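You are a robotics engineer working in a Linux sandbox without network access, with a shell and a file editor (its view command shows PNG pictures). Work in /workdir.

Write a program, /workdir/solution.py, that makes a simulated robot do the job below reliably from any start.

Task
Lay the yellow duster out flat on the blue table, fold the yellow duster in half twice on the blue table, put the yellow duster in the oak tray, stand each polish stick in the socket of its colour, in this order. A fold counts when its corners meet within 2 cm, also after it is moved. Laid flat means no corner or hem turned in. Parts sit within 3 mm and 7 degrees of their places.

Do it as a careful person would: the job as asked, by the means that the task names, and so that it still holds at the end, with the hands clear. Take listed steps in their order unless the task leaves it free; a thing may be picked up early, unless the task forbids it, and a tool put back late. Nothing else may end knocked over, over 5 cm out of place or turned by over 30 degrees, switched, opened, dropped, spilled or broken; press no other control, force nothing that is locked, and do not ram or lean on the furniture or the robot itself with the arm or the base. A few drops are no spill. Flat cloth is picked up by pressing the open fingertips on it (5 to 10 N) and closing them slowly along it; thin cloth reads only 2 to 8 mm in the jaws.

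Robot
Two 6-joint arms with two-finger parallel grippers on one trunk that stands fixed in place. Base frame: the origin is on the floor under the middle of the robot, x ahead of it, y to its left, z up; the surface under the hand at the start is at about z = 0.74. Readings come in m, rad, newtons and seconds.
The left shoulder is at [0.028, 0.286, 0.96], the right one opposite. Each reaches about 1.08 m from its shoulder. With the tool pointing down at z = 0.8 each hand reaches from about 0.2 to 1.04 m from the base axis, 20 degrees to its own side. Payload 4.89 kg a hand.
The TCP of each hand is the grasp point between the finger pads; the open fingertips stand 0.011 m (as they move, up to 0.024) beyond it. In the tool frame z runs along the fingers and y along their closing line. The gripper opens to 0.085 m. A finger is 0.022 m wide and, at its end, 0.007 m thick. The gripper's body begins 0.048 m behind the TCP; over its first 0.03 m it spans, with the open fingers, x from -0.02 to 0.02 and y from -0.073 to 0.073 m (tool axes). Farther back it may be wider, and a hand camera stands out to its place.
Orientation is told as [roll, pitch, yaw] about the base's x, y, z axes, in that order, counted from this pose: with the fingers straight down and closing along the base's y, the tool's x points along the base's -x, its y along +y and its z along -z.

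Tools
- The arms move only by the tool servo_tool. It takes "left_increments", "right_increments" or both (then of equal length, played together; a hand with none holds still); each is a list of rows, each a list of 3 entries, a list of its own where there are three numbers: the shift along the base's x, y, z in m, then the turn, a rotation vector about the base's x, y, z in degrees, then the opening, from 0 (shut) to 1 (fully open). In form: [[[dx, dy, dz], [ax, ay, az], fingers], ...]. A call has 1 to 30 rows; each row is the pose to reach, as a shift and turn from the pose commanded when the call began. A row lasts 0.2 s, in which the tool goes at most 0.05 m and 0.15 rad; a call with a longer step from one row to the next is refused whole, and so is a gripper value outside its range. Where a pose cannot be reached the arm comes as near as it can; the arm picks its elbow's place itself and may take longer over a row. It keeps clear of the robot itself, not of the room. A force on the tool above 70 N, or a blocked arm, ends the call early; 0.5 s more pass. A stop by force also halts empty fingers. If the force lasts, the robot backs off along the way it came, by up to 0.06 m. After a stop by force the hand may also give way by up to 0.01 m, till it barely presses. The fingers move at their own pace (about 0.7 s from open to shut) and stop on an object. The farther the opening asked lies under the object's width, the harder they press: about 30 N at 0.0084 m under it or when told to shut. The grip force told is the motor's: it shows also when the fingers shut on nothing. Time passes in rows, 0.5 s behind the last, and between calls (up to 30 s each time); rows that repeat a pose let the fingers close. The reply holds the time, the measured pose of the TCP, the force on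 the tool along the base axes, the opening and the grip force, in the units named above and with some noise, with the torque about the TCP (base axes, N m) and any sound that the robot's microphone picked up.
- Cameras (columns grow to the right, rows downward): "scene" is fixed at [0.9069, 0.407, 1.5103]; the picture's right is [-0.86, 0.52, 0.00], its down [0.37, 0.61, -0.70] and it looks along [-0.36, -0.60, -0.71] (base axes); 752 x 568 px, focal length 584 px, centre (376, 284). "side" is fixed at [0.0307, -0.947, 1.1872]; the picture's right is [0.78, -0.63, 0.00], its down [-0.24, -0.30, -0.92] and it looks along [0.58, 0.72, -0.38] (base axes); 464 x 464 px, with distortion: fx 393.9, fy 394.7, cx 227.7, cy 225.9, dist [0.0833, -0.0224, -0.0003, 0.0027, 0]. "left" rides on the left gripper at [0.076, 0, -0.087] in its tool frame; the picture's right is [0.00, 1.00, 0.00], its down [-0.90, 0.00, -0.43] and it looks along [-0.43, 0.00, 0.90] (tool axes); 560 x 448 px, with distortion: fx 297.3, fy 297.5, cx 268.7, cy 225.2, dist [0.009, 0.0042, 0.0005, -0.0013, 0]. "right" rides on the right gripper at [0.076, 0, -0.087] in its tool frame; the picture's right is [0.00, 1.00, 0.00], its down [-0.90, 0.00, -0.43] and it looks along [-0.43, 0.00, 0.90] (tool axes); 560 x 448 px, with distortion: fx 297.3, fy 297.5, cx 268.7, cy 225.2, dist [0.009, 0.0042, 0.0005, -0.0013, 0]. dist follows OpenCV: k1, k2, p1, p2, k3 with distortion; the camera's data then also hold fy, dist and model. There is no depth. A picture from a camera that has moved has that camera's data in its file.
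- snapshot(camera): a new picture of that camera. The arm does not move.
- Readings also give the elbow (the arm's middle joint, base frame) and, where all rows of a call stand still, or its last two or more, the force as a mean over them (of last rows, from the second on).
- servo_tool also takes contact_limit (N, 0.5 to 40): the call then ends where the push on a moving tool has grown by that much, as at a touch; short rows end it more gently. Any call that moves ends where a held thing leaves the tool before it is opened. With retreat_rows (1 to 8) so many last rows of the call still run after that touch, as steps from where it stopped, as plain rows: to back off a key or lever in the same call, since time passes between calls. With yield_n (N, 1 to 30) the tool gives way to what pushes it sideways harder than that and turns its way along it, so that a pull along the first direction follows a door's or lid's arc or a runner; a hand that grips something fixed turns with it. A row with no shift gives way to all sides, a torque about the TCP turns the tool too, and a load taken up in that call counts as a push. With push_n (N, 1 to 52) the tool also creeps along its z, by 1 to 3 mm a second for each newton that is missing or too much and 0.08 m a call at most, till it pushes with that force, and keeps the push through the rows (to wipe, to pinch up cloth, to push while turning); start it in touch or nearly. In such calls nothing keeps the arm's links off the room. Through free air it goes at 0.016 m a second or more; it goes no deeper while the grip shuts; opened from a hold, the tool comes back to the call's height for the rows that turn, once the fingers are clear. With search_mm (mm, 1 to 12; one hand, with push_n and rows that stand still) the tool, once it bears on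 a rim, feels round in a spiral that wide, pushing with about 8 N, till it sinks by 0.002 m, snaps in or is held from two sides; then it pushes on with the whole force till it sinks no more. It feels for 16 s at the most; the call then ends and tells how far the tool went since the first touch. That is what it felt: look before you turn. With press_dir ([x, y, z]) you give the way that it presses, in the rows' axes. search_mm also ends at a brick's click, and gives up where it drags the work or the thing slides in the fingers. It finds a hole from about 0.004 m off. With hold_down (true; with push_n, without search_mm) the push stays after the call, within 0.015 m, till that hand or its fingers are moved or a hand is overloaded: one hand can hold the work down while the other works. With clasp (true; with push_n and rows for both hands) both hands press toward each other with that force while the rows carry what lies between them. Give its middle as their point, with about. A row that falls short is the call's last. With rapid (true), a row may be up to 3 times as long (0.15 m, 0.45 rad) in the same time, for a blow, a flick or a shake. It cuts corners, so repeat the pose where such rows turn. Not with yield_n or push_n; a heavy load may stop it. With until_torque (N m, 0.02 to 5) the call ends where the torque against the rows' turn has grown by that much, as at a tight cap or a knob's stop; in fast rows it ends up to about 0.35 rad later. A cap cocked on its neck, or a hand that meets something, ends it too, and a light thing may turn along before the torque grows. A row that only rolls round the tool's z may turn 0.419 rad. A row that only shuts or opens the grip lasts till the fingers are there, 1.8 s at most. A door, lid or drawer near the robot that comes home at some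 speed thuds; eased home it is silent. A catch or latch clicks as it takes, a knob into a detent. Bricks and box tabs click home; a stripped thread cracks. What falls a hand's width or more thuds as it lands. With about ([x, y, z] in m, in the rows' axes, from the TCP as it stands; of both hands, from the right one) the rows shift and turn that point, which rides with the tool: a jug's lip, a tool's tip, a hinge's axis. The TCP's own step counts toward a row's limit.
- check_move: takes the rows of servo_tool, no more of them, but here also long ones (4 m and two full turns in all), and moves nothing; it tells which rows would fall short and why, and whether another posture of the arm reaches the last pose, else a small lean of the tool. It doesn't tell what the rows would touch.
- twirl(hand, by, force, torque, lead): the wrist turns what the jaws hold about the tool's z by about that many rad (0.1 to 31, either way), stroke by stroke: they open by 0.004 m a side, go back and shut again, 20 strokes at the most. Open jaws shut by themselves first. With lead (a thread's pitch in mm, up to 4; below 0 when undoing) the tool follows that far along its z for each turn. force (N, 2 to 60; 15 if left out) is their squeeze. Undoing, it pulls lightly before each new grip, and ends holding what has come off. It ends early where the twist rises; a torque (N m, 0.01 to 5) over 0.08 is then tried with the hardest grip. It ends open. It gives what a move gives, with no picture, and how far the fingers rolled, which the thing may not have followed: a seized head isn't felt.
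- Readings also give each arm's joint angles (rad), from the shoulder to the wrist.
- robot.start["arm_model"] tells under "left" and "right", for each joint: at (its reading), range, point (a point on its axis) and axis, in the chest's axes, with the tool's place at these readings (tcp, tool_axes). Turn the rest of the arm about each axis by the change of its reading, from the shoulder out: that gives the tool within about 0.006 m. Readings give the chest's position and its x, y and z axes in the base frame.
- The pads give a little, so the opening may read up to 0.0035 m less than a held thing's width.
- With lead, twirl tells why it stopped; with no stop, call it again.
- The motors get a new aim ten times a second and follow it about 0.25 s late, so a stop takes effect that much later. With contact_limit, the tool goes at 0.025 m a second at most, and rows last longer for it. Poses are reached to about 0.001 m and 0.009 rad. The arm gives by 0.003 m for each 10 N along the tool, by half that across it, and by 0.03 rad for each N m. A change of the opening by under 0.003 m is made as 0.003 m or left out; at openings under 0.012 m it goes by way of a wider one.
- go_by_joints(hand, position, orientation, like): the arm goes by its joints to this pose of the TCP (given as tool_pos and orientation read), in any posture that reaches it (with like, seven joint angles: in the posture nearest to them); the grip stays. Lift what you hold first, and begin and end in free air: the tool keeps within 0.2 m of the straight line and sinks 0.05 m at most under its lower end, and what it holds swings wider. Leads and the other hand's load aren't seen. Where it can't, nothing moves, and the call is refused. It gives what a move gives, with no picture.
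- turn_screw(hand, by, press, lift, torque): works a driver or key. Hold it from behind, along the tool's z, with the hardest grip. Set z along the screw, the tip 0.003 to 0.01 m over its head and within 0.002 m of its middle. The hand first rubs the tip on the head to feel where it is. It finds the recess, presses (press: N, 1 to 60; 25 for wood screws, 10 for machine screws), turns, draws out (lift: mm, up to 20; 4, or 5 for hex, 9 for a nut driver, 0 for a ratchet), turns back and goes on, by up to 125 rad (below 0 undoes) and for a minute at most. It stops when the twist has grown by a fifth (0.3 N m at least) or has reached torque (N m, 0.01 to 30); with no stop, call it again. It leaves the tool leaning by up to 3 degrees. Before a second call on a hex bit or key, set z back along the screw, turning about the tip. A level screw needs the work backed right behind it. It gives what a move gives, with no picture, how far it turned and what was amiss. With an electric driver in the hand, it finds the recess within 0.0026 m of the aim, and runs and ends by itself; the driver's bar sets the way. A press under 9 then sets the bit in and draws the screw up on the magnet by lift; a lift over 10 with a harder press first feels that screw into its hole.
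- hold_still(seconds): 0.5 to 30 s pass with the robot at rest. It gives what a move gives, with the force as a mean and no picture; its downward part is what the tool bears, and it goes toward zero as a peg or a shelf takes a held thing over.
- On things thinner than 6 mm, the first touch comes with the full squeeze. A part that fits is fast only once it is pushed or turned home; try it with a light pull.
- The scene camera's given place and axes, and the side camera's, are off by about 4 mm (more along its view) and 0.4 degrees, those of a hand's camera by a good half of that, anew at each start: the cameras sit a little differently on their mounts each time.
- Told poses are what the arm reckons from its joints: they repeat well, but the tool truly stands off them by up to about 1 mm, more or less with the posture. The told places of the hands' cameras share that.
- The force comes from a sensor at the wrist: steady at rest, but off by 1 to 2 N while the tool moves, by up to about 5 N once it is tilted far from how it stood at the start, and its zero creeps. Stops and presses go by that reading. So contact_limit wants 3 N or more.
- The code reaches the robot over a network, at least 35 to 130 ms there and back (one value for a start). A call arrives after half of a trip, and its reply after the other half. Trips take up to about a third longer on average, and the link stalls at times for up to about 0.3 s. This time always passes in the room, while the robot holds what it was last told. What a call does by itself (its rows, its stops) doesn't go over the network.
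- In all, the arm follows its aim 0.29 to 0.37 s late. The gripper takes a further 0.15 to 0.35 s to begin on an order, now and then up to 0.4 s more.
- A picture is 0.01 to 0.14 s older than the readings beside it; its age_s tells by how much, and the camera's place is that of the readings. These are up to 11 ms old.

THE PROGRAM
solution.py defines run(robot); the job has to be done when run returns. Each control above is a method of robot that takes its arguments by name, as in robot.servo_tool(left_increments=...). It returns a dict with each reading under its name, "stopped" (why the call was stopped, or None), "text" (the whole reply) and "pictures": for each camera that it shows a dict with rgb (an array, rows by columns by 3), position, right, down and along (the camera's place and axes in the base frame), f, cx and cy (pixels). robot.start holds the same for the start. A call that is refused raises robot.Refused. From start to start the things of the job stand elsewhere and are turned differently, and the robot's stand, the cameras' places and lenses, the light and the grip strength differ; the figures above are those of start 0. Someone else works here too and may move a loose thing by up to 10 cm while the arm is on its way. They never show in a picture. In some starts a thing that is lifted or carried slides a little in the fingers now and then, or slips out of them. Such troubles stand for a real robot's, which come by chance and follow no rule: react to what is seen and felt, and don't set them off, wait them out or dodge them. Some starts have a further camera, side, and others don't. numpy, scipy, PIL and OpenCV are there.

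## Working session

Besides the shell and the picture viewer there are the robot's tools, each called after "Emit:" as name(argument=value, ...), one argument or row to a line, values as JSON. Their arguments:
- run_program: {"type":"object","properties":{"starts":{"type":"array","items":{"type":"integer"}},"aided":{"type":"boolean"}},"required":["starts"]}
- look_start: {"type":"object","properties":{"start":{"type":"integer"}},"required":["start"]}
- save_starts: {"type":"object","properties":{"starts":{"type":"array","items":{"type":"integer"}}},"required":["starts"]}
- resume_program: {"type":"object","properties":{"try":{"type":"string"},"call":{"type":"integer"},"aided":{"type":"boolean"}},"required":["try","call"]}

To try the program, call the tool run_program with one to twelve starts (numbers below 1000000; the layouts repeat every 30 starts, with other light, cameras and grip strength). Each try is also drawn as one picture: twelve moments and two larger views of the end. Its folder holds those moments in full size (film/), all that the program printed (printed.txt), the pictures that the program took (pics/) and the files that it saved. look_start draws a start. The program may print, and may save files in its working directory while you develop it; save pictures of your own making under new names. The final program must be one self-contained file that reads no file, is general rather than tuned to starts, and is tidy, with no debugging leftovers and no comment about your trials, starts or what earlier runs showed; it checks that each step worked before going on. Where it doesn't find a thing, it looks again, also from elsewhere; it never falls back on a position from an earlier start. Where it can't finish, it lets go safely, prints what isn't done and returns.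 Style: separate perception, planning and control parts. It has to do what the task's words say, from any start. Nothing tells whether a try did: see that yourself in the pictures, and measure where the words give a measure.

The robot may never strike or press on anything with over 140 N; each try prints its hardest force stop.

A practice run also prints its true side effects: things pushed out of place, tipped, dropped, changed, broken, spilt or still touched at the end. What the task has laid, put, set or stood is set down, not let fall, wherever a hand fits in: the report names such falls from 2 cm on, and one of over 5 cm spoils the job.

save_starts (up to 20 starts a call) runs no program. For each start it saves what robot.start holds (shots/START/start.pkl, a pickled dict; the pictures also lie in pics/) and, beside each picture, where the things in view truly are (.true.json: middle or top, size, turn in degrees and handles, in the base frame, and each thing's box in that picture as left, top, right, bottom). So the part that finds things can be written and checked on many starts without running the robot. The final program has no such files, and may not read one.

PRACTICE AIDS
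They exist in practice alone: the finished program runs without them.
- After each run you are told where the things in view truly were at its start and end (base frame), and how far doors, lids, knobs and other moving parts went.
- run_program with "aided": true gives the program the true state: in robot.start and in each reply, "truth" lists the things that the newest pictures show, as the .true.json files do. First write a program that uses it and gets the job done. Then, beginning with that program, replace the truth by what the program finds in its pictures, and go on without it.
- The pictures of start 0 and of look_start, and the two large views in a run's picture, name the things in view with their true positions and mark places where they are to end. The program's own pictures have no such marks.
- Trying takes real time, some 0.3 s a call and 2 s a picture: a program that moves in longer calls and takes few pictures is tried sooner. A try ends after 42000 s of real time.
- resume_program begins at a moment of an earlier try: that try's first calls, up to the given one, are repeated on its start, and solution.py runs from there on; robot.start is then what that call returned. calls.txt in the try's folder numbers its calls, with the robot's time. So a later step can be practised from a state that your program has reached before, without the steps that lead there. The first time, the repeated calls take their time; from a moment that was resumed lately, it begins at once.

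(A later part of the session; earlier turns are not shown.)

```bash
cd /workdir && cat src/c_plan.py
```

```text
# ---------------------------------------------------------------------------------------------
# Planning
# ---------------------------------------------------------------------------------------------

class Pose(namedtuple("Pose", "point yaw lean opening")):
    """Where the shut fingertips are, the hand's turn about the vertical, its lean as a level rotation vector,
    and the opening of the jaws."""

    @property
    def axes(self):
        return Rotation.from_rotvec(flat(self.lean)).as_matrix() @ turn(UP, self.yaw) @ TOOL_DOWN

    @property
    def tcp(self):
        return self.point - SHUT_TIPS * self.axes[:, 2]

    @property
    def closing(self):
        return across(toward(self.yaw))

    def moved(self, shift=(0.0, 0.0), rise=0.0):
        return self._replace(point=self.point + flat(shift) + rise * UP)

    def at(self, place, height):
        return self._replace(point=above(place, height))

    def turned(self, angle):
        return self._replace(yaw=self.yaw + angle, lean=(turn(UP, angle) @ flat(self.lean))[:2])

    def open(self, opening):
        return self._replace(opening=opening)

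    def blend(self, other, share):
        return Pose(*(a + (b - a) * share for a, b in zip(self[:3], other[:3])), other.opening)


NO_LEAN = np.zeros(2)
Hold = namedtuple("Hold", "place closing still")        # still points to the finger that is to stay where it is


def tip_retreat(opening):
    """How far the fingertips stand behind their shut place; they swing on links of 57 mm."""
    return 0.05715 - np.sqrt(0.05715 ** 2 - (opening / 2 - 0.0055) ** 2)


def shoulder_pan(hand, pose):
    wrist = pose.tcp - TOOL_LENGTH * pose.axes[:, 2] - SHOULDER[hand]
    return heading(wrist) + SIDE[hand] * np.arcsin(WRIST_OFFSET / max(norm(wrist[:2]), WRIST_OFFSET))


def wrist_joints(hand, pose):
    """The arm's three wrist joints, from the forearm's end to the tool."""
    sideways = flat(across(toward(shoulder_pan(hand, pose))))
    third = pose.tcp - TOOL_LENGTH * pose.axes[:, 2]
    second = third - WRIST_LINK * unit(np.cross(pose.axes[:, 2], sideways))
    return second + WRIST_OFFSET * SIDE[hand] * sideways, second, third


def reach_to_spare(hand, pose):
    """By how much the arm reaches a pose, with its wrist in range and off the table; negative if it does not."""
    pan, wrist = shoulder_pan(hand, pose), wrist_joints(hand, pose)[0]
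    span = norm(wrist - SHOULDER[hand])
    return min(UPPER_ARM + FOREARM - 0.02 - span, span - 0.16, wrist[2] - TABLE_Z - 0.13,
               0.95 - abs(pose.axes[:2, 2] @ across(toward(pan))), WRIST_RANGE - abs(pose.yaw - pan))


def arm_body(hand, pose):
    """Centres and radii of balls that cover the arm, the gripper and its camera."""
    first, second, third = wrist_joints(hand, pose)
    line, inward, link = first - SHOULDER[hand], second - first, unit(third - second)
    ahead = min((UPPER_ARM ** 2 - FOREARM ** 2 + line @ line) / (2 * norm(line)), UPPER_ARM)
    elbow = (SHOULDER[hand] + unit(line) * ahead
             + unit(UP - unit(line) * unit(line)[2]) * np.sqrt(UPPER_ARM ** 2 - ahead ** 2))
    jaws, tool = pose.axes[:, 1] * (0.03 + 0.3 * pose.opening), pose.axes[:, 2]
    knuckles, camera = pose.tcp - 0.055 * tool, pose.tcp + pose.axes @ CAMERA_PLACE
    limbs = [(SHOULDER[hand] + inward, elbow + inward, 0.06), (elbow + inward, elbow, 0.06), (elbow, first, 0.048),
             (first - 0.2 * inward, second, 0.045), (second - 0.02 * link, third, 0.045),
             (third - 0.02 * tool, knuckles - 0.04 * tool, 0.045), (knuckles - jaws, knuckles + jaws, 0.025),
             (knuckles, camera, 0.03)]
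    return np.vstack([np.linspace(a, b, 10) for a, b, _ in limbs]), np.repeat([radius for *_, radius in limbs], 10)


def arm_gap(poses):
    """The least distance between the two arms in these poses."""
    (left, left_radii), (right, right_radii) = (arm_body(hand, poses[hand]) for hand in HANDS)
    return (norm(left[:, None] - right) - left_radii[:, None] - right_radii).min()


def can_follow(ways):
    """Whether the arms reach all waypoints and keep clear of each other along the ways."""
    if any(reach_to_spare(hand, pose) < 0 for hand, way in ways.items() for pose in way):
        return False
    steps = range(len(ways["left"]) - 1) if len(ways) == 2 else ()
    return all(arm_gap({hand: way[k].blend(way[k + 1], share) for hand, way in ways.items()}) > 0.022
               for k in steps for share in (0, 0.5, 1))


def leaning(hand, pose, most=0.9, axis=None):
    """The pose leaned toward the shoulder as little as the arm needs, about a given axis if so; or None."""
    outward = across(unit(SHOULDER[hand][:2] - pose.point[:2]))
    axis = outward if axis is None else axis * np.copysign(1, axis @ outward)
    for angle in np.arange(0, most + 1e-6, 0.03):
        if reach_to_spare(hand, leaned := pose._replace(lean=axis * angle)) > 0:
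            return leaned
    return None


def reaching(hand, pose):
    return leaning(hand, pose) or pose


def nearer_hand(place):
    return min(HANDS, key=lambda hand: norm(place - SHOULDER[hand][:2]))


def rest_pose(hand):
    return Pose(np.array([0.42, 0.55 * SIDE[hand], TABLE_Z + 0.32]), 0.0, NO_LEAN, FULL_OPENING)


def look_pose(hand, place, distance, yaw):
    """The pose from which the hand camera sees a place from this far, as steeply as the arm allows, and its slant."""
    outward = across(unit(SHOULDER[hand][:2] - place))
    for slant in np.arange(0, 1.0, 0.04):
        pose = Pose(np.zeros(3), yaw, across(toward(yaw)) * -np.arcsin(CLEAR_SIGHT[0]) + outward * slant, FULL_OPENING)
        camera = above(place, 0) - distance * pose.axes @ CLEAR_SIGHT
        pose = pose._replace(point=camera - pose.axes @ (CAMERA_PLACE - SHUT_TIPS * UP))
        if reach_to_spare(hand, pose) > 0:
            break
    return pose, slant


def best_look_pose(hand, place, distance, yaw_now):
    options = [look_pose(hand, place, distance, yaw) for yaw in (0, -np.pi / 2, np.pi / 2)]
    return min(options, key=lambda option: option[1] + 0.06 * abs(option[0].yaw - yaw_now))[0]


def survey_places(table):
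    middle, size = table.mean(0), np.ptp(table, axis=0)
    return [middle + size * share for share in ((-0.2, 0.25), (0.2, 0.25), (0.2, -0.25), (-0.2, -0.25))]


# The duster

PINCH_OPENING, DEEP_OPENING, DRAG_OPENING = 0.046, 0.06, 0.03
HANG_HEIGHT, OVERHANG = 0.4, 0.06


class Lane(namedtuple("Lane", "near length middle")):
    """The strip, from the table's near edge on, in which the duster is laid out and folded."""

    HALF_WIDTH = 0.23

    def at(self, run, offset=0.0):
        return np.array([self.near + run, self.middle + offset])

    def border(self, margin=0.0):
        return box(self.at(self.length / 2), AHEAD, self.length + 2 * margin, 2 * (self.HALF_WIDTH + margin))


def plan_lane(table, tray, stand):
    """The lane most nearly ahead of the robot that is free of the tray and the stand, as long as both hands reach."""
    (near, right), (_, left) = table.min(0), table.max(0)
    taken = np.vstack([tray.border(), stand.border()])[:, 1]
    middles = [y for y in np.arange(right + Lane.HALF_WIDTH, left - Lane.HALF_WIDTH, 0.01)
               if not taken.min() - Lane.HALF_WIDTH < y < taken.max() + Lane.HALF_WIDTH]
    if not middles:
        raise Trouble("there is no room to lay the duster out")
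    lane = Lane(near, 0.45, min(middles, key=lambda y: abs(y - np.clip(0, right + 0.42, left - 0.42))))
    while lane.length > CLOTH_SIDE and not all(
            leaning(hand, Pose(above(lane.at(lane.length, 0.13 * SIDE[hand]), 0), 0, NO_LEAN, 0), 0.6) for hand in HANDS):
        lane = lane._replace(length=lane.length - 0.01)
    return lane


def press_pose(hand, hold, opening, yaw_wanted):
    """The pose with both open fingertips on the table at a hold, or None; it may only lean about the closing line."""
    yaw = yaw_wanted + wrap(heading(hold.closing) - np.pi / 2 - yaw_wanted, np.pi)
    pose = Pose(above(hold.place, 0), yaw, NO_LEAN, opening)
    return leaning(hand, pose, 0.6, pose.closing)


def carry_pose(hand, place, height, yaw):
    return reaching(hand, Pose(above(place, height), yaw, NO_LEAN, 0))


def hold_at_tip(outline, tip, closing, partner=None):
    """The hold nearest to a tip with both fingertips on the cloth, closing as nearly as wanted; or None.

    The finger toward a partner hold stays where it is, since the cloth between the two cannot give.
    """
    spots = Grid(tip.place, 0.05, 0.002).places.reshape(-1, 2)
    options = []
    for swing in np.radians(np.arange(-180, 180, 22.5)):
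        line = toward(heading(closing) + swing)
        pads = [line * reach + across(line) * edge for reach in (0, PINCH_OPENING + FINGER_THICKNESS) for edge in (-0.009, 0.009)]
        good = spots[np.min([outline.depth(spots + pad) for pad in pads], 0) > 0.005]
        if len(good):
            spot = good[np.argmin(norm(good - tip.place))]
            still = line * (partner is not None and line @ unit(partner - spot) > 0.3)
            hold = Hold(spot + line * (PINCH_OPENING + FINGER_THICKNESS) / 2, line, still)
            options.append((norm(spot - tip.place) + 0.02 * abs(wrap(swing, np.pi)), hold))
    return min(options, key=lambda option: option[0])[1] if options else None


def pair_merit(outline, a, b, tried):
    """How much two tips look like neighbouring corners of the duster; places just tried count for less."""
    span = norm(a.place - b.place)
    hem = np.exp(-(outline.bow(a, b) / 0.025) ** 2) * min(span / CLOTH_SIDE, 1) * max(a.merit, b.merit)
    repeats = sum(any(norm(tip.place - place) < 0.07 for place in tried) for tip in (a, b))
    return a.merit + b.merit + hem - 0.3 * repeats - 6 * max(0, span - CLOTH_SIDE - 0.015)


def clear_of(place, obstacles, margin):
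    return all(depth_in(border, place) < -margin for border in obstacles)


def swing_ways(start, place, height, angle, yaws):
    """Ways that lift the cloth and bring it over a place while the line between the hands turns by an angle."""
    middle = np.mean([pose.point[:2] for pose in start.values()], 0)
    return {hand: [carry_pose(hand, middle + (place - middle) * share
                              + (turn(UP, angle * share) @ flat(pose.point[:2] - middle))[:2],
                              min(height, 0.3 + share), pose.yaw + (yaws[hand] - pose.yaw) * share)
                   for share in (0, 1 / 3, 2 / 3, 1)] for hand, pose in start.items()}


def track_ways(track, offsets, yaws):
    """Ways along a track of places and heights, each hand at its offset from it."""
    return {hand: [carry_pose(hand, place + offsets[hand], height, yaws[hand]) for place, height in track] for hand in yaws}


def line_angle(places):
    """The turn that brings the line between the two hands across the lane."""
    return wrap(np.pi / 2 - heading(places["left"] - places["right"]))


Lift = namedtuple("Lift", "holds poses yaws turns_over")     # yaws are those of the hands while the duster hangs


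def pair_lift(outline, a, b, turns_over, lane):
    """The lift by two tips, or None if the arms cannot do it.

    To keep the same face up the fingers close across the hem, and the duster hangs as a flat sheet.
    To turn it over they close along the hem, which then cannot end up on top.
    """
    hem = unit(b.place - a.place)
    closing = hem if turns_over else across(hem)
    pair = hold_at_tip(outline, a, closing, b.place), hold_at_tip(outline, b, closing, a.place)
    if None in pair:
        return None
    holds = dict(zip(HANDS if turns_over else HANDS[::-1], pair))
    angle = line_angle({hand: hold.place for hand, hold in holds.items()})
    for half_turns in sorted(product((0, 1, -1), repeat=2), key=norm) if abs(angle) < 2 else ():
        yaws = {hand: np.pi * (k - SIDE[hand] * (not turns_over) / 2) for hand, k in zip(HANDS, half_turns)}
        poses = {hand: press_pose(hand, holds[hand], PINCH_OPENING, yaws[hand] - angle) for hand in HANDS}
        if None in poses.values():
            continue
        shut = {hand: pose.moved(holds[hand].still * PINCH_OPENING / 2).open(0) for hand, pose in poses.items()}
        ways = swing_ways(shut, lane.at(0.05), HANG_HEIGHT, angle, yaws)
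        if can_follow({hand: [poses[hand], shut[hand], *ways[hand], carry_pose(
                hand, lane.at(-OVERHANG, 0.13 * SIDE[hand]), 0.04, yaws[hand])] for hand in HANDS}):
            return Lift(holds, poses, yaws, turns_over)
    return None


def two_hand_lifts(outline, tried, lane, rather_turn_over):
    """The ways of lifting the duster with both hands, the most promising first."""
    pairs = [(pair_merit(outline, a, b, tried) + 0.25 * (turns_over == rather_turn_over), a, b, turns_over)
             for a, b in permutations(outline.tips, 2) for turns_over in (False, True)
             if norm(a.place - b.place) > 0.16 and len(outline.stretch(a.index, b.index)) <= len(outline.points) / 2]
    for _, *pair in sorted(pairs, key=lambda entry: -entry[0])[:12]:
        if lift := pair_lift(outline, *pair, lane):
            yield lift


def one_hand_lifts(outline, tried):
    """The ways of lifting the duster by one tip, the most promising first, and at last by its middle."""
    tips = sorted(outline.tips, key=lambda tip: 0.7 * any(norm(tip.place - p) < 0.07 for p in tried) - tip.merit)
    holds = [hold_at_tip(outline, tip, side) for tip in tips for side in tip.sides]
    for hold in holds + [Hold(outline.place, closing, np.zeros(2)) for closing in (LEFTWARD, AHEAD)]:
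        if hold and (pose := press_pose(hand := nearer_hand(hold.place), hold, PINCH_OPENING, 0)):
            yield Lift({hand: hold}, {hand: pose}, {hand: 0.0}, False)


def laying_track(start, direction, profile):
    """Places and heights along which hanging cloth is lowered and drawn out; profile lists (run, height)."""
    return [(start + direction * run, height) for run, height in profile]


def track_over_edge(lane):
    """Down in front of the table, then low across it: its edge strips out corners and hems that are turned in."""
    return laying_track(lane.at(0), AHEAD, [(-OVERHANG, HANG_HEIGHT), (-OVERHANG, 0.05), (0, 0.03), (lane.length, 0.03)])


def track_aslant(lane, hand):
    """Down at 45 degrees and across the lane, so that the duster's two ends lie one to each hand."""
    start, end = lane.at(0.06, -0.14 * SIDE[hand]), lane.at(lane.length - 0.03, 0.18 * SIDE[hand])
    return laying_track(start, end - start, [(0, HANG_HEIGHT), (0.8, 0.05), (1, 0.03)])


def drag_poses(outline, shift):
    """Poses that press on the duster near its two leading corners, so that it is drawn and not pushed."""
    direction = unit(shift)
    inner = outline.points + unit(outline.place - outline.points) * 0.05
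    spots = sorted((inner[np.argmax(inner @ (direction + side * across(direction)))] for side in (1, -1)), key=LEFTWARD.dot)
    spots = dict(zip(HANDS[::-1], spots))
    for choice in (spots, {nearer_hand(middle := np.mean(list(spots.values()), 0)): middle}):
        holds = {hand: Hold(spot, across(unit(spot - SHOULDER[hand][:2])), None) for hand, spot in choice.items()}
        poses = {hand: press_pose(hand, hold, DRAG_OPENING, 0) for hand, hold in holds.items()}
        if None not in poses.values() and can_follow({hand: [pose, pose.moved(shift)] for hand, pose in poses.items()}):
            return poses
    return None


FOLD_HEIGHT = 0.155
FOLD_PROFILE = [(0, FOLD_HEIGHT), (0.02, 0.105), (0.13, 0.03), (0.2, 0.012), (0.2, 0.008)]
TRAY_PROFILE = [(-0.14, FOLD_HEIGHT), (-0.1, 0.14), (-0.04, 0.12), (0.0, 0.085), (0.04, 0.04), (0.066, 0.02), (0.066, 0.014)]


def plan_first_fold(outline):
    """Holds and poses on the middles of two opposite edges, or None: the ridge between them becomes the crease."""
    corners = np.array([corner.place for corner in outline.corners()])
    middles = (corners + np.roll(corners, -1, 0)) / 2
    for k in sorted(range(4), key=lambda k: (middles[k - 2] - middles[k])[1])[:2]:
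        centre, line = (middles[k] + middles[k - 2]) / 2, unit(middles[k] - middles[k - 2])
        holds = {hand: Hold(outline.edge_point(centre, line * SIDE[hand]) - line * SIDE[hand] * 0.016,
                            across(line), np.zeros(2)) for hand in HANDS}
        poses = {hand: press_pose(hand, holds[hand], PINCH_OPENING, heading(line) - np.pi / 2 * (1 + SIDE[hand]))
                 for hand in HANDS}
        if None not in poses.values() and can_follow({hand: [pose, pose] for hand, pose in poses.items()}):
            return holds, poses
    return None


# The sticks

GRIP_HEIGHT, STICK_OPENING = 0.033, 0.046


def stick_pose(place, yaw, tilt, height=GRIP_HEIGHT, opening=STICK_OPENING):
    """The pose whose pads meet an upright stick; tilt leans the hand about its closing line."""
    pose = Pose(np.zeros(3), yaw, across(toward(yaw)) * tilt, opening)
    return pose._replace(point=above(place, height + 0.011) + 0.011 * pose.axes[:, 2])


def room_for_fingers(pose, things):
    """The least gap between the open fingers and the points of other things."""
    if not len(things):
        return 1.0
    reach = pose.closing * (pose.opening / 2 + 0.008)
    return gap_to_segment(things, pose.point[:2] - reach, pose.point[:2] + reach).min() - 0.013


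def plan_stick_grasp(hand, place, things, yaw_wanted, most_tilt=0.7):
    """The yaw and tilt with which a hand takes an upright stick with room for its fingers, and their cost; or None."""
    options = []
    for yaw in np.radians(np.arange(-120, 121, 15)):
        tilt = next((t for t in -np.arange(0, most_tilt + 1e-6, 0.05)
                     if reach_to_spare(hand, stick_pose(place, yaw, t).moved(rise=0.08)) > 0), None)
        if tilt is not None:
            cramped = max(0, 0.015 - room_for_fingers(stick_pose(place, yaw, tilt), things))
            options.append((100 * cramped + abs(tilt) + 0.05 * abs(yaw - yaw_wanted), yaw, tilt))
    return min(options, default=None)


def plan_set_down(hand, places, yaw, tilt, things):
    """The first of the places where a stick held at this tilt can be stood, with the pose for it; or None."""
    for place in places:
        for swing in np.radians((0, 20, -20, 45, -45, 70, -70, 90, -90)):
            pose = stick_pose(place, yaw + swing, tilt)
            body = [place + toward(pose.yaw) * np.sin(tilt) * back for back in (0, 0.2)]
            roomy = not len(things) or abs(tilt) < 0.5 or gap_to_segment(things, *body).min() > 0.06
            if roomy and min(reach_to_spare(hand, pose), reach_to_spare(hand, pose.moved(rise=0.08))) > 0:
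                return place, pose
    return None


def free_places(table, things, keep_out):
    """Places on the table where a stick can stand and be taken again."""
    low, high = table.min(0) + 0.045, table.max(0) - (0.1, 0.045)
    places = map(np.array, product(*(np.arange(a, b, 0.02) for a, b in zip(low, high))))
    return [place for place in places
            if clear_of(place, keep_out, 0) and (not len(things) or norm(things - place).min() > 0.06)]


def reaches_upright(hand, place):
    return reach_to_spare(hand, stick_pose(place, 0, 0).moved(rise=0.09)) > 0


def carrying_height(start, end, things):
    """How far a stick is raised on its way: just off the table where nothing is near, else over everything."""
    return 0.006 if not len(things) or gap_to_segment(things, start, end).min() > 0.05 else 0.078


def plan_righting(stick, things):
    """Hand, grasp pose and tilt after a quarter turn for a lying stick, the roomiest first.

    The hand leans by 30 degrees toward the end that will be on top, and by 60 degrees the other way once it stands.
    """
    options = []
    for hand, end, whole_turns in product(HANDS, (1, -1), (0, 1, -1)):
        top = stick.axis * end
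        yaw = heading(-top) + 2 * np.pi * whole_turns
        pose = stick_pose(stick.place + top * 0.012, yaw, -np.pi / 6, height=0.006)
        if min(reach_to_spare(hand, pose), reach_to_spare(hand, pose.moved(rise=0.1))) > 0:
            options.append((min(room_for_fingers(pose, things), 0.02) - 0.002 * abs(yaw), hand, pose))
    return [(hand, pose, np.pi / 3) for _, hand, pose in sorted(options, key=lambda option: -option[0])]
```

```bash
cd /workdir && cat src/d_control.py src/z_dev.py dev/entry.py dev/build.py
```

```text
# ---------------------------------------------------------------------------------------------
# Control
# ---------------------------------------------------------------------------------------------

ROW_TIME, ROW_SHIFT, ROW_TURN, ROWS_PER_CALL = 0.2, 0.044, 0.135, 30
TRAVEL_HEIGHT = 0.11


class Arms:
    """Moves both arms through poses and reads their sensors and cameras."""

    def __init__(self, robot):
        self.robot, self.state = robot, robot.start
        self.opening = {hand: min(self.width(hand), FULL_OPENING) for hand in HANDS}
        self.camera_offset = {hand: np.zeros(2) for hand in HANDS}

    def width(self, hand):
        return self.state[hand + "_grip_width"]

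    def squeeze(self, hand):
        return self.state[hand + "_finger_force"]

    def pose(self, hand):
        axes = Rotation.from_euler("xyz", self.state[hand + "_orientation"]).as_matrix() @ TOOL_DOWN
        lean = unit(np.cross(-UP, axes[:, 2])) * np.arccos(np.clip(-axes[2, 2], -1, 1))
        yaw = heading(-(Rotation.from_rotvec(-lean).as_matrix() @ axes)[:, 0])
        pose = Pose(self.state[hand + "_tool_pos"] + SHUT_TIPS * axes[:, 2], yaw, lean[:2], self.opening[hand])
        pan = shoulder_pan(hand, pose)
        return pose._replace(yaw=pan + wrap(yaw - pan))

    def view(self, camera):
        picture = self.robot.snapshot(camera=camera)["pictures"][camera]
        return View(picture, self.camera_offset.get(camera, (0, 0)), camera in HANDS)

    def increments(self, rows):
        """The rows of poses as the robot takes them."""
        arguments = {}
        for hand, poses in rows.items():
            now = self.pose(hand)
            arguments[hand + "_increments"] = [
                [(pose.tcp - now.tcp).tolist(),
                 Rotation.from_matrix(pose.axes @ now.axes.T).as_rotvec(degrees=True).tolist(),
                 float(np.clip(pose.opening / FULL_OPENING, 0, 1))] for pose in poses]
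        return arguments

    def play(self, rows, **options):
        """Runs one call with a pose for each row; returns why it was stopped, or None."""
        self.state = self.robot.servo_tool(**self.increments(rows), **options)
        self.opening.update({hand: poses[-1].opening for hand, poses in rows.items()})
        if self.state["stopped"] and "as was asked" not in self.state["stopped"]: log("STOP", self.state["stopped"].split(";")[0][11:90])  #dbg
        return self.state["stopped"]

    def next_rows(self, ways, speed):
        """One call's rows from the present poses along the ways, and how many waypoints they pass."""
        rows, passed, turned = {hand: [] for hand in ways}, 0, 0.0
        last = {hand: self.pose(hand) for hand in ways}
        for goals in zip(*ways.values()):
            goals = dict(zip(ways, goals))
            shift = max(norm(goals[hand].point - last[hand].point) for hand in ways)
            angle = max(np.hypot(goals[hand].yaw - last[hand].yaw, norm(goals[hand].lean - last[hand].lean))
                        for hand in ways)
            count = int(max(shift / min(ROW_SHIFT, speed * ROW_TIME), angle / ROW_TURN)) + 1
            for k in range(1, count + 1):
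                turned += angle / count
                if turned > 2.9 or len(next(iter(rows.values()))) == ROWS_PER_CALL:
                    return rows, passed
                for hand in ways:
                    rows[hand].append(last[hand].blend(goals[hand], k / count))
            last, passed = goals, passed + 1
        return rows, passed

    def move(self, ways, speed=0.22, **options):
        """Takes each hand through its waypoints, all in step; returns why it ended early, or None."""
        while next(iter(ways.values())):
            rows, passed = self.next_rows(ways, speed)
            if stopped := self.play(rows, **options):
                return stopped
            if any(norm(self.pose(hand).point - rows[hand][-1].point) > 0.015 for hand in ways):
                log("SHORT", [(h, self.pose(h).point, rows[h][-1].point) for h in ways])  #dbg
                return "fell short"
            ways = {hand: way[passed:] for hand, way in ways.items()}
        return None

    def rise(self, hands, height=TRAVEL_HEIGHT):
        """Lifts low hands straight up."""
        poses = {hand: self.pose(hand) for hand in hands}
        ways = {hand: [pose.at(pose.point, height)] for hand, pose in poses.items()
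                if pose.point[2] < TABLE_Z + height - 0.02}
        if ways:
            self.move(ways)

    def travel(self, goals):
        """Brings empty hands to their goals over everything on the table; a hand without a goal goes to rest."""
        idle = {hand: rest_pose(hand) for hand in HANDS
                if hand not in goals and norm(self.pose(hand).point - rest_pose(hand).point) > 0.05}
        self.rise(HANDS)
        if idle and goals and norm(self.pose("left").point - self.pose("right").point) < 0.4:
            self.move({hand: [self.pose(hand).blend(pose, 0.6)] for hand, pose in idle.items()})
        over = {hand: pose.at(pose.point, max(pose.point[2] - TABLE_Z, TRAVEL_HEIGHT)) for hand, pose in goals.items()}
        ways = {**{hand: [over[hand], goals[hand]] for hand in goals}, **{hand: [pose] * 2 for hand, pose in idle.items()}}
        return self.move(ways) if ways else None

    def set_jaws(self, hands, opening):
        return self.play({hand: [self.pose(hand).open(opening)] for hand in hands})

    def touch_down(self, poses):
        """Sets open fingertips down on the cloth; False if they cannot get there."""
        if self.travel({hand: pose.moved(rise=0.035) for hand, pose in poses.items()}):
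            return False
        low = {hand: [pose.moved(rise=0.003 + 0.011 * np.sin(norm(pose.lean)) - tip_retreat(pose.opening))]
               for hand, pose in poses.items()}
        self.move(low, contact_limit=6)
        return all(self.pose(hand).point[2] < TABLE_Z + 0.025 for hand in poses)

    def pinch(self, holds, push):
        """Presses the fingertips on the cloth and shuts them slowly along it; returns the hands that got some."""
        start = {hand: self.pose(hand) for hand in holds}
        wide = min(pose.opening for pose in start.values())
        openings = [wide] * 8 + list(np.arange(wide - 0.006, 0.0135, -0.006)) + [0, 0]
        self.play({hand: [start[hand].moved(hold.still * (wide - w) / 2).open(w) for w in openings]
                   for hand, hold in holds.items()}, push_n=push)
        log("pinch", [(h, self.width(h), self.squeeze(h)) for h in holds])  #dbg
        for hand in holds:
            for _ in range(2):
                if self.squeeze(hand) < 15 and self.holds_cloth(hand):      # the jaws stalled: ease off and shut again
                    self.play({hand: [self.pose(hand).open(w) for w in (self.width(hand) + 0.0035, 0, 0)]}, push_n=push)
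                    log("again", hand, self.width(hand), self.squeeze(hand))  #dbg
        return [hand for hand in holds if self.holds_cloth(hand)]

    def drag(self, poses, shift):
        """Slides the cloth over the table under lightly pressing fingertips."""
        if self.touch_down(poses):
            start, steps = {hand: self.pose(hand) for hand in poses}, min(int(norm(shift) / 0.012) + 1, ROWS_PER_CALL - 5)
            shares = np.r_[np.zeros(5), np.arange(1, steps + 1) / steps]
            self.play({hand: [pose.moved(shift * share) for share in shares] for hand, pose in start.items()}, push_n=3)
        self.rise(poses)

    def draw_taut(self, goals):
        """Moves the hands apart, toward their goals, until the cloth between them pulls."""
        for _ in range(3):
            stopped = self.move({hand: [pose] for hand, pose in goals.items()}, contact_limit=3.5)
            if not stopped or self.state["right_ft_force"][1] - self.state["left_ft_force"][1] > 2.5:
                return

    def holds_cloth(self, hand):
        return self.opening[hand] == 0 and self.width(hand) > 0.0009

    def holds_stick(self, hand):
        return self.opening[hand] == 0 and abs(self.width(hand) - 2 * STICK_RADIUS) < 0.007

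    def carry_cloth(self, ways, speed):
        """Follows the ways to their end even if a hand loses its hold, so that the cloth is laid and not dropped."""
        for _ in range(3):
            if not self.move(ways, speed):
                break
            hand, way = next(iter(ways.items()))
            here = self.pose(hand).point
            gaps = [gap_to_segment(here, a.point, b.point) for a, b in zip(way, way[1:])]
            passed = int(np.argmin(gaps)) + 1 if gaps and min(gaps) < 0.02 else 0
            ways = {hand: way[passed:] for hand, way in ways.items()}
        return all(self.holds_cloth(hand) for hand in ways)

    def let_go(self, hands, opening=0.03):
        self.set_jaws(hands, opening)
        self.rise(hands)



# ===================== dev harness =====================
import os, sys, time, json, traceback
_LOG = open("log.txt", "a") if "runs" in os.getcwd() else sys.stdout
_S = {"t": 0, "truth": [], "n": 0, "t0": time.time()}
def _r(x):
    if isinstance(x, (np.ndarray, float, np.floating)): return np.round(x, 3).tolist()
    if isinstance(x, dict): return {k: _r(v) for k, v in x.items()}
    if isinstance(x, (list, tuple)): return [_r(v) for v in x]
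    return x
def log(*a): print("[%5.1f|%4d|%d]" % (_S["t"], time.time() - _S["t0"], _S.get("calls", 0)), *[_r(x) for x in a], file=_LOG, flush=True)
def truth_of(name):
    t = next((t for t in _S["truth"] or [] if t["name"] == name), None)
    return t and (t["centre"], t.get("tilt"))
def peek(arms, cam): arms.robot.snapshot(camera=cam)
def _cloth(): return next((t for t in _S["truth"] or [] if t["name"] == "yellow duster"), None)
def log_cloth(o):
    c = _cloth(); k = o.corners(); p = np.array([x.place for x in k])
    log("CLOTH pic%d cover %.2f rect %d x %d fill %.2f whole %d" % (_S["n"], o.cover, o.length * 1e3, o.width * 1e3, o.area / o.length / o.width, o.whole),
        "sides", np.int32(norm(p - np.roll(p, 1, 0)) * 1e3), "diag", np.int32(norm(p[:2] - p[2:]) * 1e3), "blunt", np.int32([x.bluntness * 1e3 for x in k]), "ang", np.int32([np.degrees(x.angle) for x in k]))
    if c:
        oc = np.array(c["own_corners"]); D = norm(oc[:, None] - oc[None])
        log("   true open %.2f top %d" % (c["lies_open"], (c["top_z"] - .74) * 1e3), "gaps", np.int32(D[np.triu_indices(4, 1)] * 1e3), "z", np.int32((oc[:, 2] - .74) * 1e3))
    _S["outline"] = o; _draw()
def _draw(lift=None):
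    o = _S["outline"]; v = View(_S["pic"]); g = Grid(o.place, 0.24, 0.001)
    px = np.float32(v.project(np.dstack([g.places, np.full(g.places.shape[:2], TABLE_Z + .003)])))
    im = cv2.remap(_S["pic"]["rgb"], px[..., 0], px[..., 1], cv2.INTER_LINEAR)[..., ::-1].copy()
    u = lambda p: tuple(int(x) for x in ((np.array(p[:2]) - g.start) / g.step)[::-1])
    for t in o.tips: cv2.putText(im, "%d" % (t.merit * 9.99), u(t.place - unit(t.sides[0] + t.sides[1]) * .012), 0, .5, (0, 0, 0), 1)
    if _cloth():
        for i, k in enumerate(_cloth()["own_corners"]): cv2.circle(im, u(k), 3 + int(abs(k[2] - .74) * 300), (0, 0, 255), 1 if k[2] > .745 else -1)
    for h in (lift.holds.values() if lift else []):
        for s in (1, -1): c = h.place + h.closing * s * .0265; cv2.line(im, u(c + across(h.closing) * .011), u(c - across(h.closing) * .011), (255, 0, 0), 4)
    cv2.imwrite("c%03d.jpg" % _S["n"], im)
def log_lift(lift): log("LIFT", "over" if lift.turns_over else "", {h: (p.point[:2], p.yaw, norm(p.lean)) for h, p in lift.poses.items()}); _draw(lift)
class _Robot:
    def __init__(s, robot):
        s._r = robot; s.Refused = robot.Refused; s.start = dict(robot.start)
        if "left_tool_pos" not in s.start: s.start.update(robot.hold_still(seconds=0.5))
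        if len(s.start.get("pictures") or {}) < 3: s.start["pictures"] = {"scene": robot.snapshot(camera="scene")["pictures"]["scene"]}
    def __getattr__(s, name):
        def call(**kw):
            r = getattr(s._r, name)(**kw); _S["t"] = r.get("t", _S["t"]); _S["calls"] = _S.get("calls", 0) + 1
            if name == "snapshot":
                _S["n"] += 1; _S["truth"] = r.get("truth"); _S["pic"] = p = r["pictures"][kw["camera"]]
                d = {k: (v.tolist() if isinstance(v, np.ndarray) else v) for k, v in p.items() if k != "rgb"}; d["truth"] = _S["truth"]
                f = "p%03d_%s" % (_S["n"], kw["camera"]); cv2.imwrite(f + ".png", p["rgb"][..., ::-1]); json.dump(d, open(f + ".json", "w"))
            return r
        return call
def run(robot):
    sys.path.insert(0, "/workdir/dev"); ns = dict(globals())
    try:
        exec(open("/workdir/dev/entry.py").read(), ns); ns["entry"](_Robot(robot))
    except Exception: log(traceback.format_exc()[-900:])
    log("END")
def entry(robot):
    arms = Arms(robot)
    scene = Scene(arms); sticks = StickWork(arms, scene); cw = ClothWork(arms, scene, sticks)
    cw.lay_flat(); log("FLAT")
    log("FOLD1", cw.fold_once()); log("FOLD2", cw.fold_again()); log("TRAY", cw.put_in_tray())
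import sys,glob
dev=sys.argv[1]=='dev'; out=''
for f in sorted(glob.glob('/workdir/src/*.py')):
    if f.endswith('z_dev.py') and not dev: continue
    out+=''.join(l for l in open(f) if dev or not l.rstrip().endswith('#dbg'))
open('/workdir/solution.py','w').write(out); compile(out,'solution.py','exec'); print(len(out.splitlines()),'lines')
```

```bash
cd /workdir && cat src/e_job.py
```

```text
# ---------------------------------------------------------------------------------------------
# The job
# ---------------------------------------------------------------------------------------------

PINCH_PUSH, DEEP_PUSH = 7, 10                   # take the top layer, and both layers of the folded duster


class Scene:
    """Finds the things with the cameras and keeps where they were last seen."""

    def __init__(self, arms):
        self.arms = arms
        self.sticks, self.stand, self.cloth = {}, None, None
        first = [View(picture, fingers=camera in HANDS) for camera, picture in arms.robot.start["pictures"].items()]
        self.table = find_table(first)
        if self.table is None:
            self.table = box(np.array([0.7, 0.0]), AHEAD, 0.7, 1.4)
        views = [self.look(place, 0.5) for place in survey_places(self.table)]
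        self.table = find_table(views + first)
        if self.table is None:
            raise Trouble("the blue table was not found")
        self.stand = self.seek("stand", lambda view: find_stand(view, self.table), None, 0.28, views)
        self.tray = self.seek("tray", lambda view: find_tray(view, self.table), None, 0.42, views)
        self.note_sticks(views)
        for colour in COLOURS:
            if colour not in self.sticks:
                self.locate_stick(colour)
        self.cloth = self.seek("duster", self.cloth_in, None, 0.45, views)
        log("table", self.table[[0, 2]], "tray", self.tray, "stand", self.stand.place, self.sticks)  #dbg

    def look(self, place, distance, hand=None, yaw=None):
        """A hand camera's view of a place on the table."""
        hand = hand or nearer_hand(place)
        if yaw is None:
            pose = best_look_pose(hand, place, distance, self.arms.pose(hand).yaw)
        else:
            pose = look_pose(hand, place, distance, yaw)[0]
        self.arms.travel({hand: pose})
        return self.arms.view(hand)

    def hints(self, find, last_place, views):
        """Places worth a close look: the last one, those in the given views, then those from a new search."""
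        def new_views():
            yield from views
            yield self.arms.view("scene")
            for shift, distance in (((0, 0), 0.5), ((0.05, 0.14), 0.4), ((-0.05, -0.14), 0.4)):
                for place in survey_places(self.table):
                    yield self.look(place + shift, distance)

        if last_place is not None:
            yield last_place
        for view in new_views():
            if thing := find(view):
                yield thing.place

    def seek(self, name, find, last_place, distance, views=(), hand=None):
        """A thing as seen from close by and in the middle of the picture."""
        for place in self.hints(find, last_place, views):
            for attempt in range(3):
                self.last_view = self.look(place, distance + 0.05 * attempt, hand)
                thing = find(self.last_view)
                if thing is None:
                    break
                if getattr(thing, "whole", True) and norm(thing.place - place) < 0.2 * distance or attempt == 2:
                    return thing
                place = thing.place
        raise Trouble(f"the {name} was not found")

    def measure(self, hand, find, place, distance):
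        """A thing seen twice, with the hand turned half round between, which shows the camera's error and removes it."""
        pan = shoulder_pan(hand, look_pose(hand, place, distance, 0)[0])
        views = [self.look(place, distance, hand, pan + yaw) for yaw in (-np.pi / 2, np.pi / 2)]
        things = [find(view) for view in views]
        if all(things) and all(getattr(thing, "whole", True) for thing in things):
            offset = camera_offset(views, [thing.place for thing in things])
            log("camera offset", hand, offset * 1000)  #dbg
            if norm(offset) < 0.008:
                self.arms.camera_offset[hand] += offset
                views[1].origin += offset @ views[1].axes[:2]
                return find(views[1])
        return None

    def cloth_in(self, view, height=0.003):
        return find_cloth(view, self.table, self.tray, height)

    def note_sticks(self, views):
        for colour in COLOURS:
            seen = [(norm(view.slant(stick.place)) + 3 * (1 - stick.fit), stick) for view in views
                    if (stick := find_stick(view, colour, self.table, self.stand)) and stick.fit > 0.72]
            if seen:
                self.sticks[colour] = min(seen, key=lambda entry: entry[0])[1]

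    def locate_stick(self, colour, hand=None):
        last = self.sticks[colour].place if colour in self.sticks else None
        stick = self.seek(colour + " stick", lambda view: find_stick(view, colour, self.table, self.stand), last, 0.25,
                          hand=hand)
        self.note_sticks([self.last_view])
        self.sticks[colour] = stick
        log("stick", colour, stick, truth_of(colour + " polish stick"))  #dbg
        return stick

    def locate_cloth(self, expected=None, distance=0.5, height=0.003, hand=None):
        last = self.cloth.place if expected is None else expected
        self.cloth = self.seek("duster", lambda view: self.cloth_in(view, height), last, distance, hand=hand)
        self.note_sticks([self.last_view])
        log_cloth(self.cloth)  #dbg
        return self.cloth

    def locate_tray(self, hand):
        self.tray = self.seek("tray", lambda view: find_tray(view, self.table), self.tray.place, 0.42, hand=hand)
        return self.tray

    def obstacles(self):
        return [self.tray.border(), self.stand.border()]

    def things_but(self, colour):
        """Points along the borders of everything on the table except one stick."""
        borders = self.obstacles() + [stick.place + STICK_RADIUS * RIM[::5] for other, stick in self.sticks.items()
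                                      if other != colour]
        points = [np.linspace(a, b, int(norm(b - a) / 0.01) + 2)
                  for border in borders for a, b in zip(border, np.roll(border, -1, 0))]
        return np.vstack(points + [self.cloth.points[::4]])


class StickWork:
    """Moves the sticks aside and stands them in their sockets."""

    def __init__(self, arms, scene):
        self.arms, self.scene = arms, scene

    def grasp(self, hand, pose):
        """Shuts the fingers on a stick; False if there was none."""
        self.arms.travel({hand: pose.moved(rise=0.035)})
        if self.arms.move({hand: [pose]}, contact_limit=4):
            self.arms.rise([hand])
            return False
        self.arms.set_jaws([hand], 0)
        log("grasp", hand, self.arms.width(hand), self.arms.squeeze(hand))  #dbg
        if not self.arms.holds_stick(hand):
            self.arms.let_go([hand], STICK_OPENING)
        return self.arms.holds_stick(hand)

    def carry(self, hand, way):
        """False, with the hand open and raised, if the stick is lost on the way."""
        self.arms.move({hand: [pose.open(0) for pose in way]}, 0.15)
        if not self.arms.holds_stick(hand):
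            self.arms.let_go([hand], STICK_OPENING)
        return self.arms.holds_stick(hand)

    def set_down(self, hand, pose):
        self.arms.move({hand: [pose.open(0).moved(rise=-0.008)]}, contact_limit=4)
        log("set down", (self.arms.pose(hand).point - pose.point) * 1000)  #dbg
        self.arms.let_go([hand], STICK_OPENING)

    def set_upright(self, colour, stick, places):
        things = self.scene.things_but(colour)
        for hand, pose, tilt in plan_righting(stick, things):
            if goal := plan_set_down(hand, places, pose.yaw, tilt, things):
                place, standing = goal
                turned = stick_pose(stick.place, pose.yaw, tilt).moved(rise=0.07)
                way = [pose.moved(rise=0.09), turned, standing.moved(rise=0.07), standing.moved(rise=0.015)]
                if self.grasp(hand, pose) and self.carry(hand, way):
                    self.set_down(hand, standing)
                    self.scene.sticks[colour] = Stick(place, None, 1.0)
                return
        raise Trouble(f"the {colour} stick lies out of reach")

    def bring(self, colour, is_good, keep_out, cost):
        """Stands a stick on a place that is_good accepts, by way of the other hand if need be; returns it as last seen."""
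        for _ in range(8):
            last = self.scene.sticks[colour].place
            stick = self.scene.locate_stick(colour, self.best_hand(last, cost))
            if stick.axis is None and is_good(stick.place):
                return stick
            things = self.scene.things_but(colour)
            free = free_places(self.scene.table, things, [self.scene.stand.border(0.085), self.scene.tray.border()])
            good = sorted((p for p in free if is_good(p) and clear_of(p, keep_out, 0)),
                          key=lambda p: norm(p - stick.place) + cost(p))
            between = sorted((p for p in free if all(reaches_upright(hand, p) for hand in HANDS)),
                             key=lambda p: norm(p - stick.place))
            if stick.axis is not None:
                self.set_upright(colour, stick, between + good)
            elif not (self.shift(colour, stick, good, things) or self.shift(colour, stick, between, things)):
                raise Trouble(f"the {colour} stick is out of reach")
        raise Trouble(f"the {colour} stick could not be moved")

    @staticmethod
    def best_hand(place, cost):
        return nearer_hand(place)

    def shift(self, colour, stick, places, things):
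        """Carries an upright stick to the first of the places that a hand can bring it to; False if none can."""
        plans = []
        for hand in HANDS:
            if grasp := plan_stick_grasp(hand, stick.place, things, 0):
                effort, yaw, tilt = grasp
                if goal := plan_set_down(hand, places, yaw, tilt, things):
                    rank = next(k for k, place in enumerate(places) if place is goal[0])
                    plans.append((effort + rank / len(places), hand, stick_pose(stick.place, yaw, tilt), *goal))
        if not plans:
            return False
        _, hand, pose, place, standing = min(plans, key=lambda plan: plan[0])
        rise = carrying_height(stick.place, place, things)
        log("shift", colour, hand, pose, place, rise)  #dbg
        way = [pose.moved(rise=rise), standing.moved(rise=rise), standing.moved(rise=min(rise, 0.015))]
        if self.grasp(hand, pose) and self.carry(hand, way):
            self.set_down(hand, standing)
            self.scene.sticks[colour] = Stick(place, None, 1.0)
        return True

    def inserting_hand(self, colour):
        socket = self.scene.stand.sockets[colour]
        return max(HANDS, key=lambda hand: reach_to_spare(hand, stick_pose(socket, 0, 0).moved(rise=0.09)))

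    def clear_away(self, lane):
        """Moves every stick out of the lane and away from the duster."""
        def clearance(place):
            return min(-depth_in(lane.border(0.05), place), -depth_in(self.scene.cloth.points, place) - 0.09)

        moved = False
        for _ in range(2 * len(COLOURS)):
            in_the_way = [colour for colour, stick in self.scene.sticks.items() if clearance(stick.place) < 0]
            if not in_the_way:
                return moved
            colour = max(in_the_way, key=lambda c: self.scene.sticks[c].place[1])
            hand, moved = self.inserting_hand(colour), True
            self.bring(colour, lambda place: clearance(place) >= 0, [lane.border(0.075)],
                       lambda place: 0.3 * (not reaches_upright(hand, place)) + 5 * max(0, 0.025 - clearance(place)))
        raise Trouble("the sticks could not be moved out of the duster's way")

    def insert(self, colour):
        """Stands a stick in its socket and sees that it does."""
        hand, scene = self.inserting_hand(colour), self.scene
        for _ in range(4):
            stick = self.bring(colour, lambda place: reaches_upright(hand, place), [],
                               lambda place: 5 * max(0, 0.03 - reach_to_spare(hand, stick_pose(place, 0, 0).moved(rise=0.09))))
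            if nearer_hand(stick.place) != hand:
                stick = scene.locate_stick(colour, hand)
            yaw = min((heading(scene.stand.along * sign) for sign in (1, -1)), key=lambda y: abs(y - SIDE[hand] * -0.3))
            grasp = plan_stick_grasp(hand, stick.place, scene.things_but(colour), yaw, most_tilt=0)
            if stick.axis is not None or not grasp or not self.grasp(hand, stick_pose(stick.place, grasp[1], 0)):
                continue
            if self.push_home(hand, colour, yaw):
                view = scene.look(scene.stand.sockets[colour], 0.25, hand, yaw)
                log("inserted", colour, truth_of(colour + " polish stick"), scene.stand.sockets[colour])  #dbg
                if stick_stands_in(view, colour, scene.stand.sockets[colour]):
                    del scene.sticks[colour]
                    return
        raise Trouble(f"the {colour} stick is not in its socket")

    def push_home(self, hand, colour, yaw):
        arms, stand = self.arms, self.scene.stand
        way = [arms.pose(hand).moved(rise=0.08)]
        for _ in range(3):
            socket = stand.sockets[colour]
            looking = stick_pose(socket + toward(yaw) * CAMERA_PLACE[0], yaw, 0).moved(rise=0.085)
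            if not self.carry(hand, way + [looking]):
                return False
            way, seen = [], find_socket(arms.view(hand), colour, self.scene.table)
            log("socket", colour, seen and (seen.place - socket) * 1000, seen and seen.fit)  #dbg
            if seen is None or norm(seen.place - socket) < 0.003:
                break
            stand.sockets[colour] = seen.place
        seated = stick_pose(stand.sockets[colour], yaw, 0, opening=0).moved(rise=SOCKET_FLOOR)
        if not self.carry(hand, [seated.moved(rise=0.077), seated.moved(rise=0.03)]):
            return False
        arms.move({hand: [seated.moved(rise=-0.006)]}, contact_limit=4)
        log("touch", (arms.pose(hand).point - seated.point) * 1000, arms.state[hand + "_ft_force"])  #dbg
        if arms.pose(hand).point[2] > seated.point[2] + 0.004:
            arms.play({hand: [arms.pose(hand)] * 10}, push_n=10, search_mm=5)
            log("search", (arms.pose(hand).point - seated.point) * 1000)  #dbg
        arms.let_go([hand], 0.038)
        return True

    def insert_all(self):
        scene = self.scene
        for hand in {self.inserting_hand(colour) for colour in COLOURS}:
            def find(view):
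                return find_stand(view, scene.table)
            scene.stand = scene.seek("stand", find, scene.stand.place, 0.28, hand=hand)
            scene.stand = scene.measure(hand, find, scene.stand.place, 0.24) or scene.stand
            log("stand", scene.stand, truth_of("polish stick stand"))  #dbg
        while scene.sticks:
            self.insert(min(scene.sticks, key=lambda colour: norm(scene.sticks[colour].place - scene.stand.place)))


class ClothWork:
    """Lays the duster out, folds it and puts it away."""

    def __init__(self, arms, scene, sticks):
        self.arms, self.scene, self.sticks = arms, scene, sticks
        self.lane = plan_lane(scene.table, scene.tray, scene.stand)
        self.tray_side = LEFTWARD * np.sign(scene.tray.place[1] - self.lane.middle)
        self.tried = []
        log(self.lane)  #dbg

    def take(self, holds, poses, push):
        """Pinches the cloth at all holds; if one hand gets none, all let go again."""
        holding = self.arms.pinch(holds, push) if self.arms.touch_down(poses) else []
        self.tried = [hold.place for hand, hold in holds.items() if hand not in holding]
        if self.tried:
            self.arms.let_go(list(holds), PINCH_OPENING)
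        return not self.tried

    def hand_line(self):
        return (self.arms.pose("left").point - self.arms.pose("right").point)[:2]

    def swing(self, place, height, yaws):
        """Lifts the cloth and brings it over a place, two hands side by side."""
        start = {hand: self.arms.pose(hand) for hand in yaws}
        angle = line_angle({hand: pose.point for hand, pose in start.items()}) if len(yaws) == 2 else 0
        return self.arms.carry_cloth(swing_ways(start, place, height, angle, yaws), 0.15)

    def follow(self, track, span, yaws, speed):
        """Carries the cloth along a track, the hands this far apart."""
        offsets = {hand: LEFTWARD * SIDE[hand] * span / 2 for hand in yaws}
        return self.arms.carry_cloth(track_ways(track, offsets, yaws), speed)

    def spread_out(self, directions):
        """Opens the fingers low over the table while they smooth the pinched cloth out in a direction."""
        down = {hand: self.arms.pose(hand) for hand in directions}
        self.arms.play({hand: [pose.moved(directions[hand] * w, np.sin(norm(pose.lean)) * w / 2).open(w)
                               for w in np.linspace(0.014, PINCH_OPENING, 6)] for hand, pose in down.items()})
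        self.arms.rise(directions)
        self.tried = [pose.point[:2] for pose in down.values()]

    def hang_by_one_hand(self, lift):
        hand, = lift.holds
        track = track_aslant(self.lane, hand)
        self.swing(*track[0], lift.yaws)
        self.follow(track[1:] + [(track[-1][0], 0.005)], 0, lift.yaws, 0.13)
        self.spread_out({hand: np.zeros(2)})
        return (track[0][0] + 1.5 * track[-1][0]) / 2.5

    def hang_by_both_hands(self, lift):
        """Draws the hanging duster taut between the hands and lays it down over the table's edge."""
        lane, track = self.lane, track_over_edge(self.lane)
        if self.swing(lane.at(0.05), HANG_HEIGHT, lift.yaws):
            self.arms.draw_taut({hand: carry_pose(hand, lane.at(0.05, 0.2 * SIDE[hand]), HANG_HEIGHT, lift.yaws[hand])
                                 for hand in HANDS})
        if not all(self.arms.holds_cloth(hand) for hand in HANDS):
            track = laying_track(lane.at(0), AHEAD, [(lane.length - 0.08, 0.05), (lane.length, 0.03)])
        span = norm(self.hand_line()) - 0.01
        log("span", span, [(self.arms.width(h), self.arms.state[h + "_ft_force"][1]) for h in HANDS])  #dbg
        self.follow(track, span, lift.yaws, 0.11)
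        self.follow([(track[-1][0], 0.005)], span - 0.016 * lift.turns_over, lift.yaws, 0.1)
        self.spread_out({hand: 0.68 * LEFTWARD * SIDE[hand] if lift.turns_over else 0.5 * AHEAD for hand in HANDS})
        return lane.at(lane.length - 0.14)

    def slide(self, outline, shift):
        """Draws the duster over the table, which pulls out ridges and unrolls a trailing hem."""
        if poses := drag_poses(outline, shift):
            self.arms.drag(poses, shift)
        log("slide", shift, poses and list(poses))  #dbg
        self.tried = []
        return self.scene.locate_cloth(outline.place + shift)

    def choose_lift(self, outline, with_both_hands, rather_turn_over):
        scene = self.scene
        pairs = two_hand_lifts(outline, self.tried, self.lane, rather_turn_over) if with_both_hands else ()
        cramped = None
        for lift in chain(pairs, one_hand_lifts(outline, self.tried)):
            if all(depth_in(scene.table, hold.place) > 0.01 for hold in lift.holds.values()):
                if all(clear_of(hold.place, scene.obstacles(), 0.04) for hold in lift.holds.values()):
                    return lift
                cramped = lift
        if cramped is None:
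            raise Trouble("the duster is out of reach")
        return cramped

    def lay_flat(self):
        """Hangs the duster by what look like two of its corners and lays it down, again and again until it is flat."""
        scene, best, stalled, nearly = self.scene, 0.0, 0, 0
        outline = scene.locate_cloth()
        for _ in range(8):
            if self.sticks.clear_away(self.lane):
                outline = scene.locate_cloth()
            if lies_flat(outline):
                return
            stalled = 0 if outline.cover > min(best + 0.04, 0.7) else stalled + 1
            best, nearly = max(best, outline.cover), nearly + (outline.cover > 0.9)
            lift = self.choose_lift(outline, stalled < 3, nearly % 3 == 2)
            log_lift(lift)  #dbg
            if not self.take(lift.holds, lift.poses, PINCH_PUSH):
                outline = scene.locate_cloth()
            elif len(lift.holds) == 1:
                outline, best = scene.locate_cloth(self.hang_by_one_hand(lift)), 0.0
            else:
                outline = scene.locate_cloth(self.hang_by_both_hands(lift))
                if outline.cover > 0.72 and not lies_flat(outline):
                    outline = self.slide(outline, -0.1 * AHEAD)
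        raise Trouble("the duster could not be laid flat")

    def measured(self, distance, height=0.003):
        scene = self.scene
        return scene.measure(nearer_hand(scene.cloth.place), lambda view: scene.cloth_in(view, height),
                             scene.cloth.place, distance) or scene.cloth

    def fold_once(self):
        """Pinches the crease with both hands, so that the halves hang side by side, and lays them down."""
        outline = self.measured(0.45)
        log_cloth(outline)  #dbg
        plan = plan_first_fold(outline)
        if plan is None or not self.take(*plan, PINCH_PUSH):
            return False
        track = laying_track(self.lane.at(0.08), AHEAD, FOLD_PROFILE)
        span, yaws = norm(self.hand_line()), {hand: -SIDE[hand] * np.pi / 2 for hand in HANDS}
        self.swing(*track[0], yaws)
        self.follow(track[1:], span, yaws, 0.08)
        self.arms.let_go(HANDS)
        return is_folded(self.scene.locate_cloth(self.lane.at(0.22), 0.4, 0.005), 1)

    def fold_again(self):
        """Pinches the middle of the strip and lays it down with the new crease toward the tray."""
        outline = self.measured(0.36, 0.005)
        log_cloth(outline)  #dbg
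        hand, hold = nearer_hand(outline.place), Hold(outline.place, outline.along, np.zeros(2))
        pose = press_pose(hand, hold, DEEP_OPENING, 0)
        if pose is None or not self.take({hand: hold}, {hand: pose}, DEEP_PUSH):
            return False
        goal = self.lane.at(0.2) + self.tray_side * 0.03
        track = laying_track(goal - self.tray_side * 0.14, self.tray_side, FOLD_PROFILE)
        yaws = {hand: pose.yaw - wrap(pose.yaw, np.pi)}
        self.swing(*track[0], yaws)
        self.follow(track[1:], 0, yaws, 0.08)
        self.arms.let_go([hand])
        return is_folded(self.scene.locate_cloth(goal, 0.3, 0.008), 2)

    def put_in_tray(self):
        """Takes the folded duster by its second crease and draws it into the tray over the rim."""
        scene = self.scene
        hand = min(HANDS, key=lambda h: max(norm(p - SHOULDER[h][:2]) for p in (scene.cloth.place, scene.tray.place)))
        tray = scene.locate_tray(hand)
        outline = scene.locate_cloth(None, 0.3, 0.012, hand)
        outward, direction = (max((toward(heading(along) + k * np.pi / 2) for k in range(4)), key=self.tray_side.dot)
                              for along in (outline.along, tray.along))
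        hold = Hold(outline.edge_point(outline.place, outward) - outward * 0.008, outward, -outward)
        pose = press_pose(hand, hold, 0.04, 0)
        if pose is None or not self.take({hand: hold}, {hand: pose}, 5):
            return False
        track = laying_track(tray.place, direction, TRAY_PROFILE)
        yaws = {hand: pose.yaw + wrap(heading(direction) - heading(outward))}
        if self.swing(*track[0], yaws):
            self.follow(track[1:], 0, yaws, 0.08)
        self.arms.let_go([hand])
        outline = scene.locate_cloth(tray.place, 0.35, 0.012, hand)
        return is_folded(outline, 2) and all(depth_in(tray.border(), point) > 0.003 for point in outline.points)

    def finish(self):
        for _ in range(1):
            self.lay_flat()
            if self.fold_once() and self.fold_again() and self.put_in_tray():
                return
        raise Trouble("the duster is not folded and in the tray")


def run(robot):
    arms = Arms(robot)
    try:
        scene = Scene(arms)
        sticks = StickWork(arms, scene)
        ClothWork(arms, scene, sticks).finish()
        sticks.insert_all()
        print("Done: the duster is folded and in the tray, and the sticks stand in their sockets.")
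    except (Trouble, robot.Refused) as trouble:
        print(f"Not finished: {trouble}.")
    arms.travel({})
```

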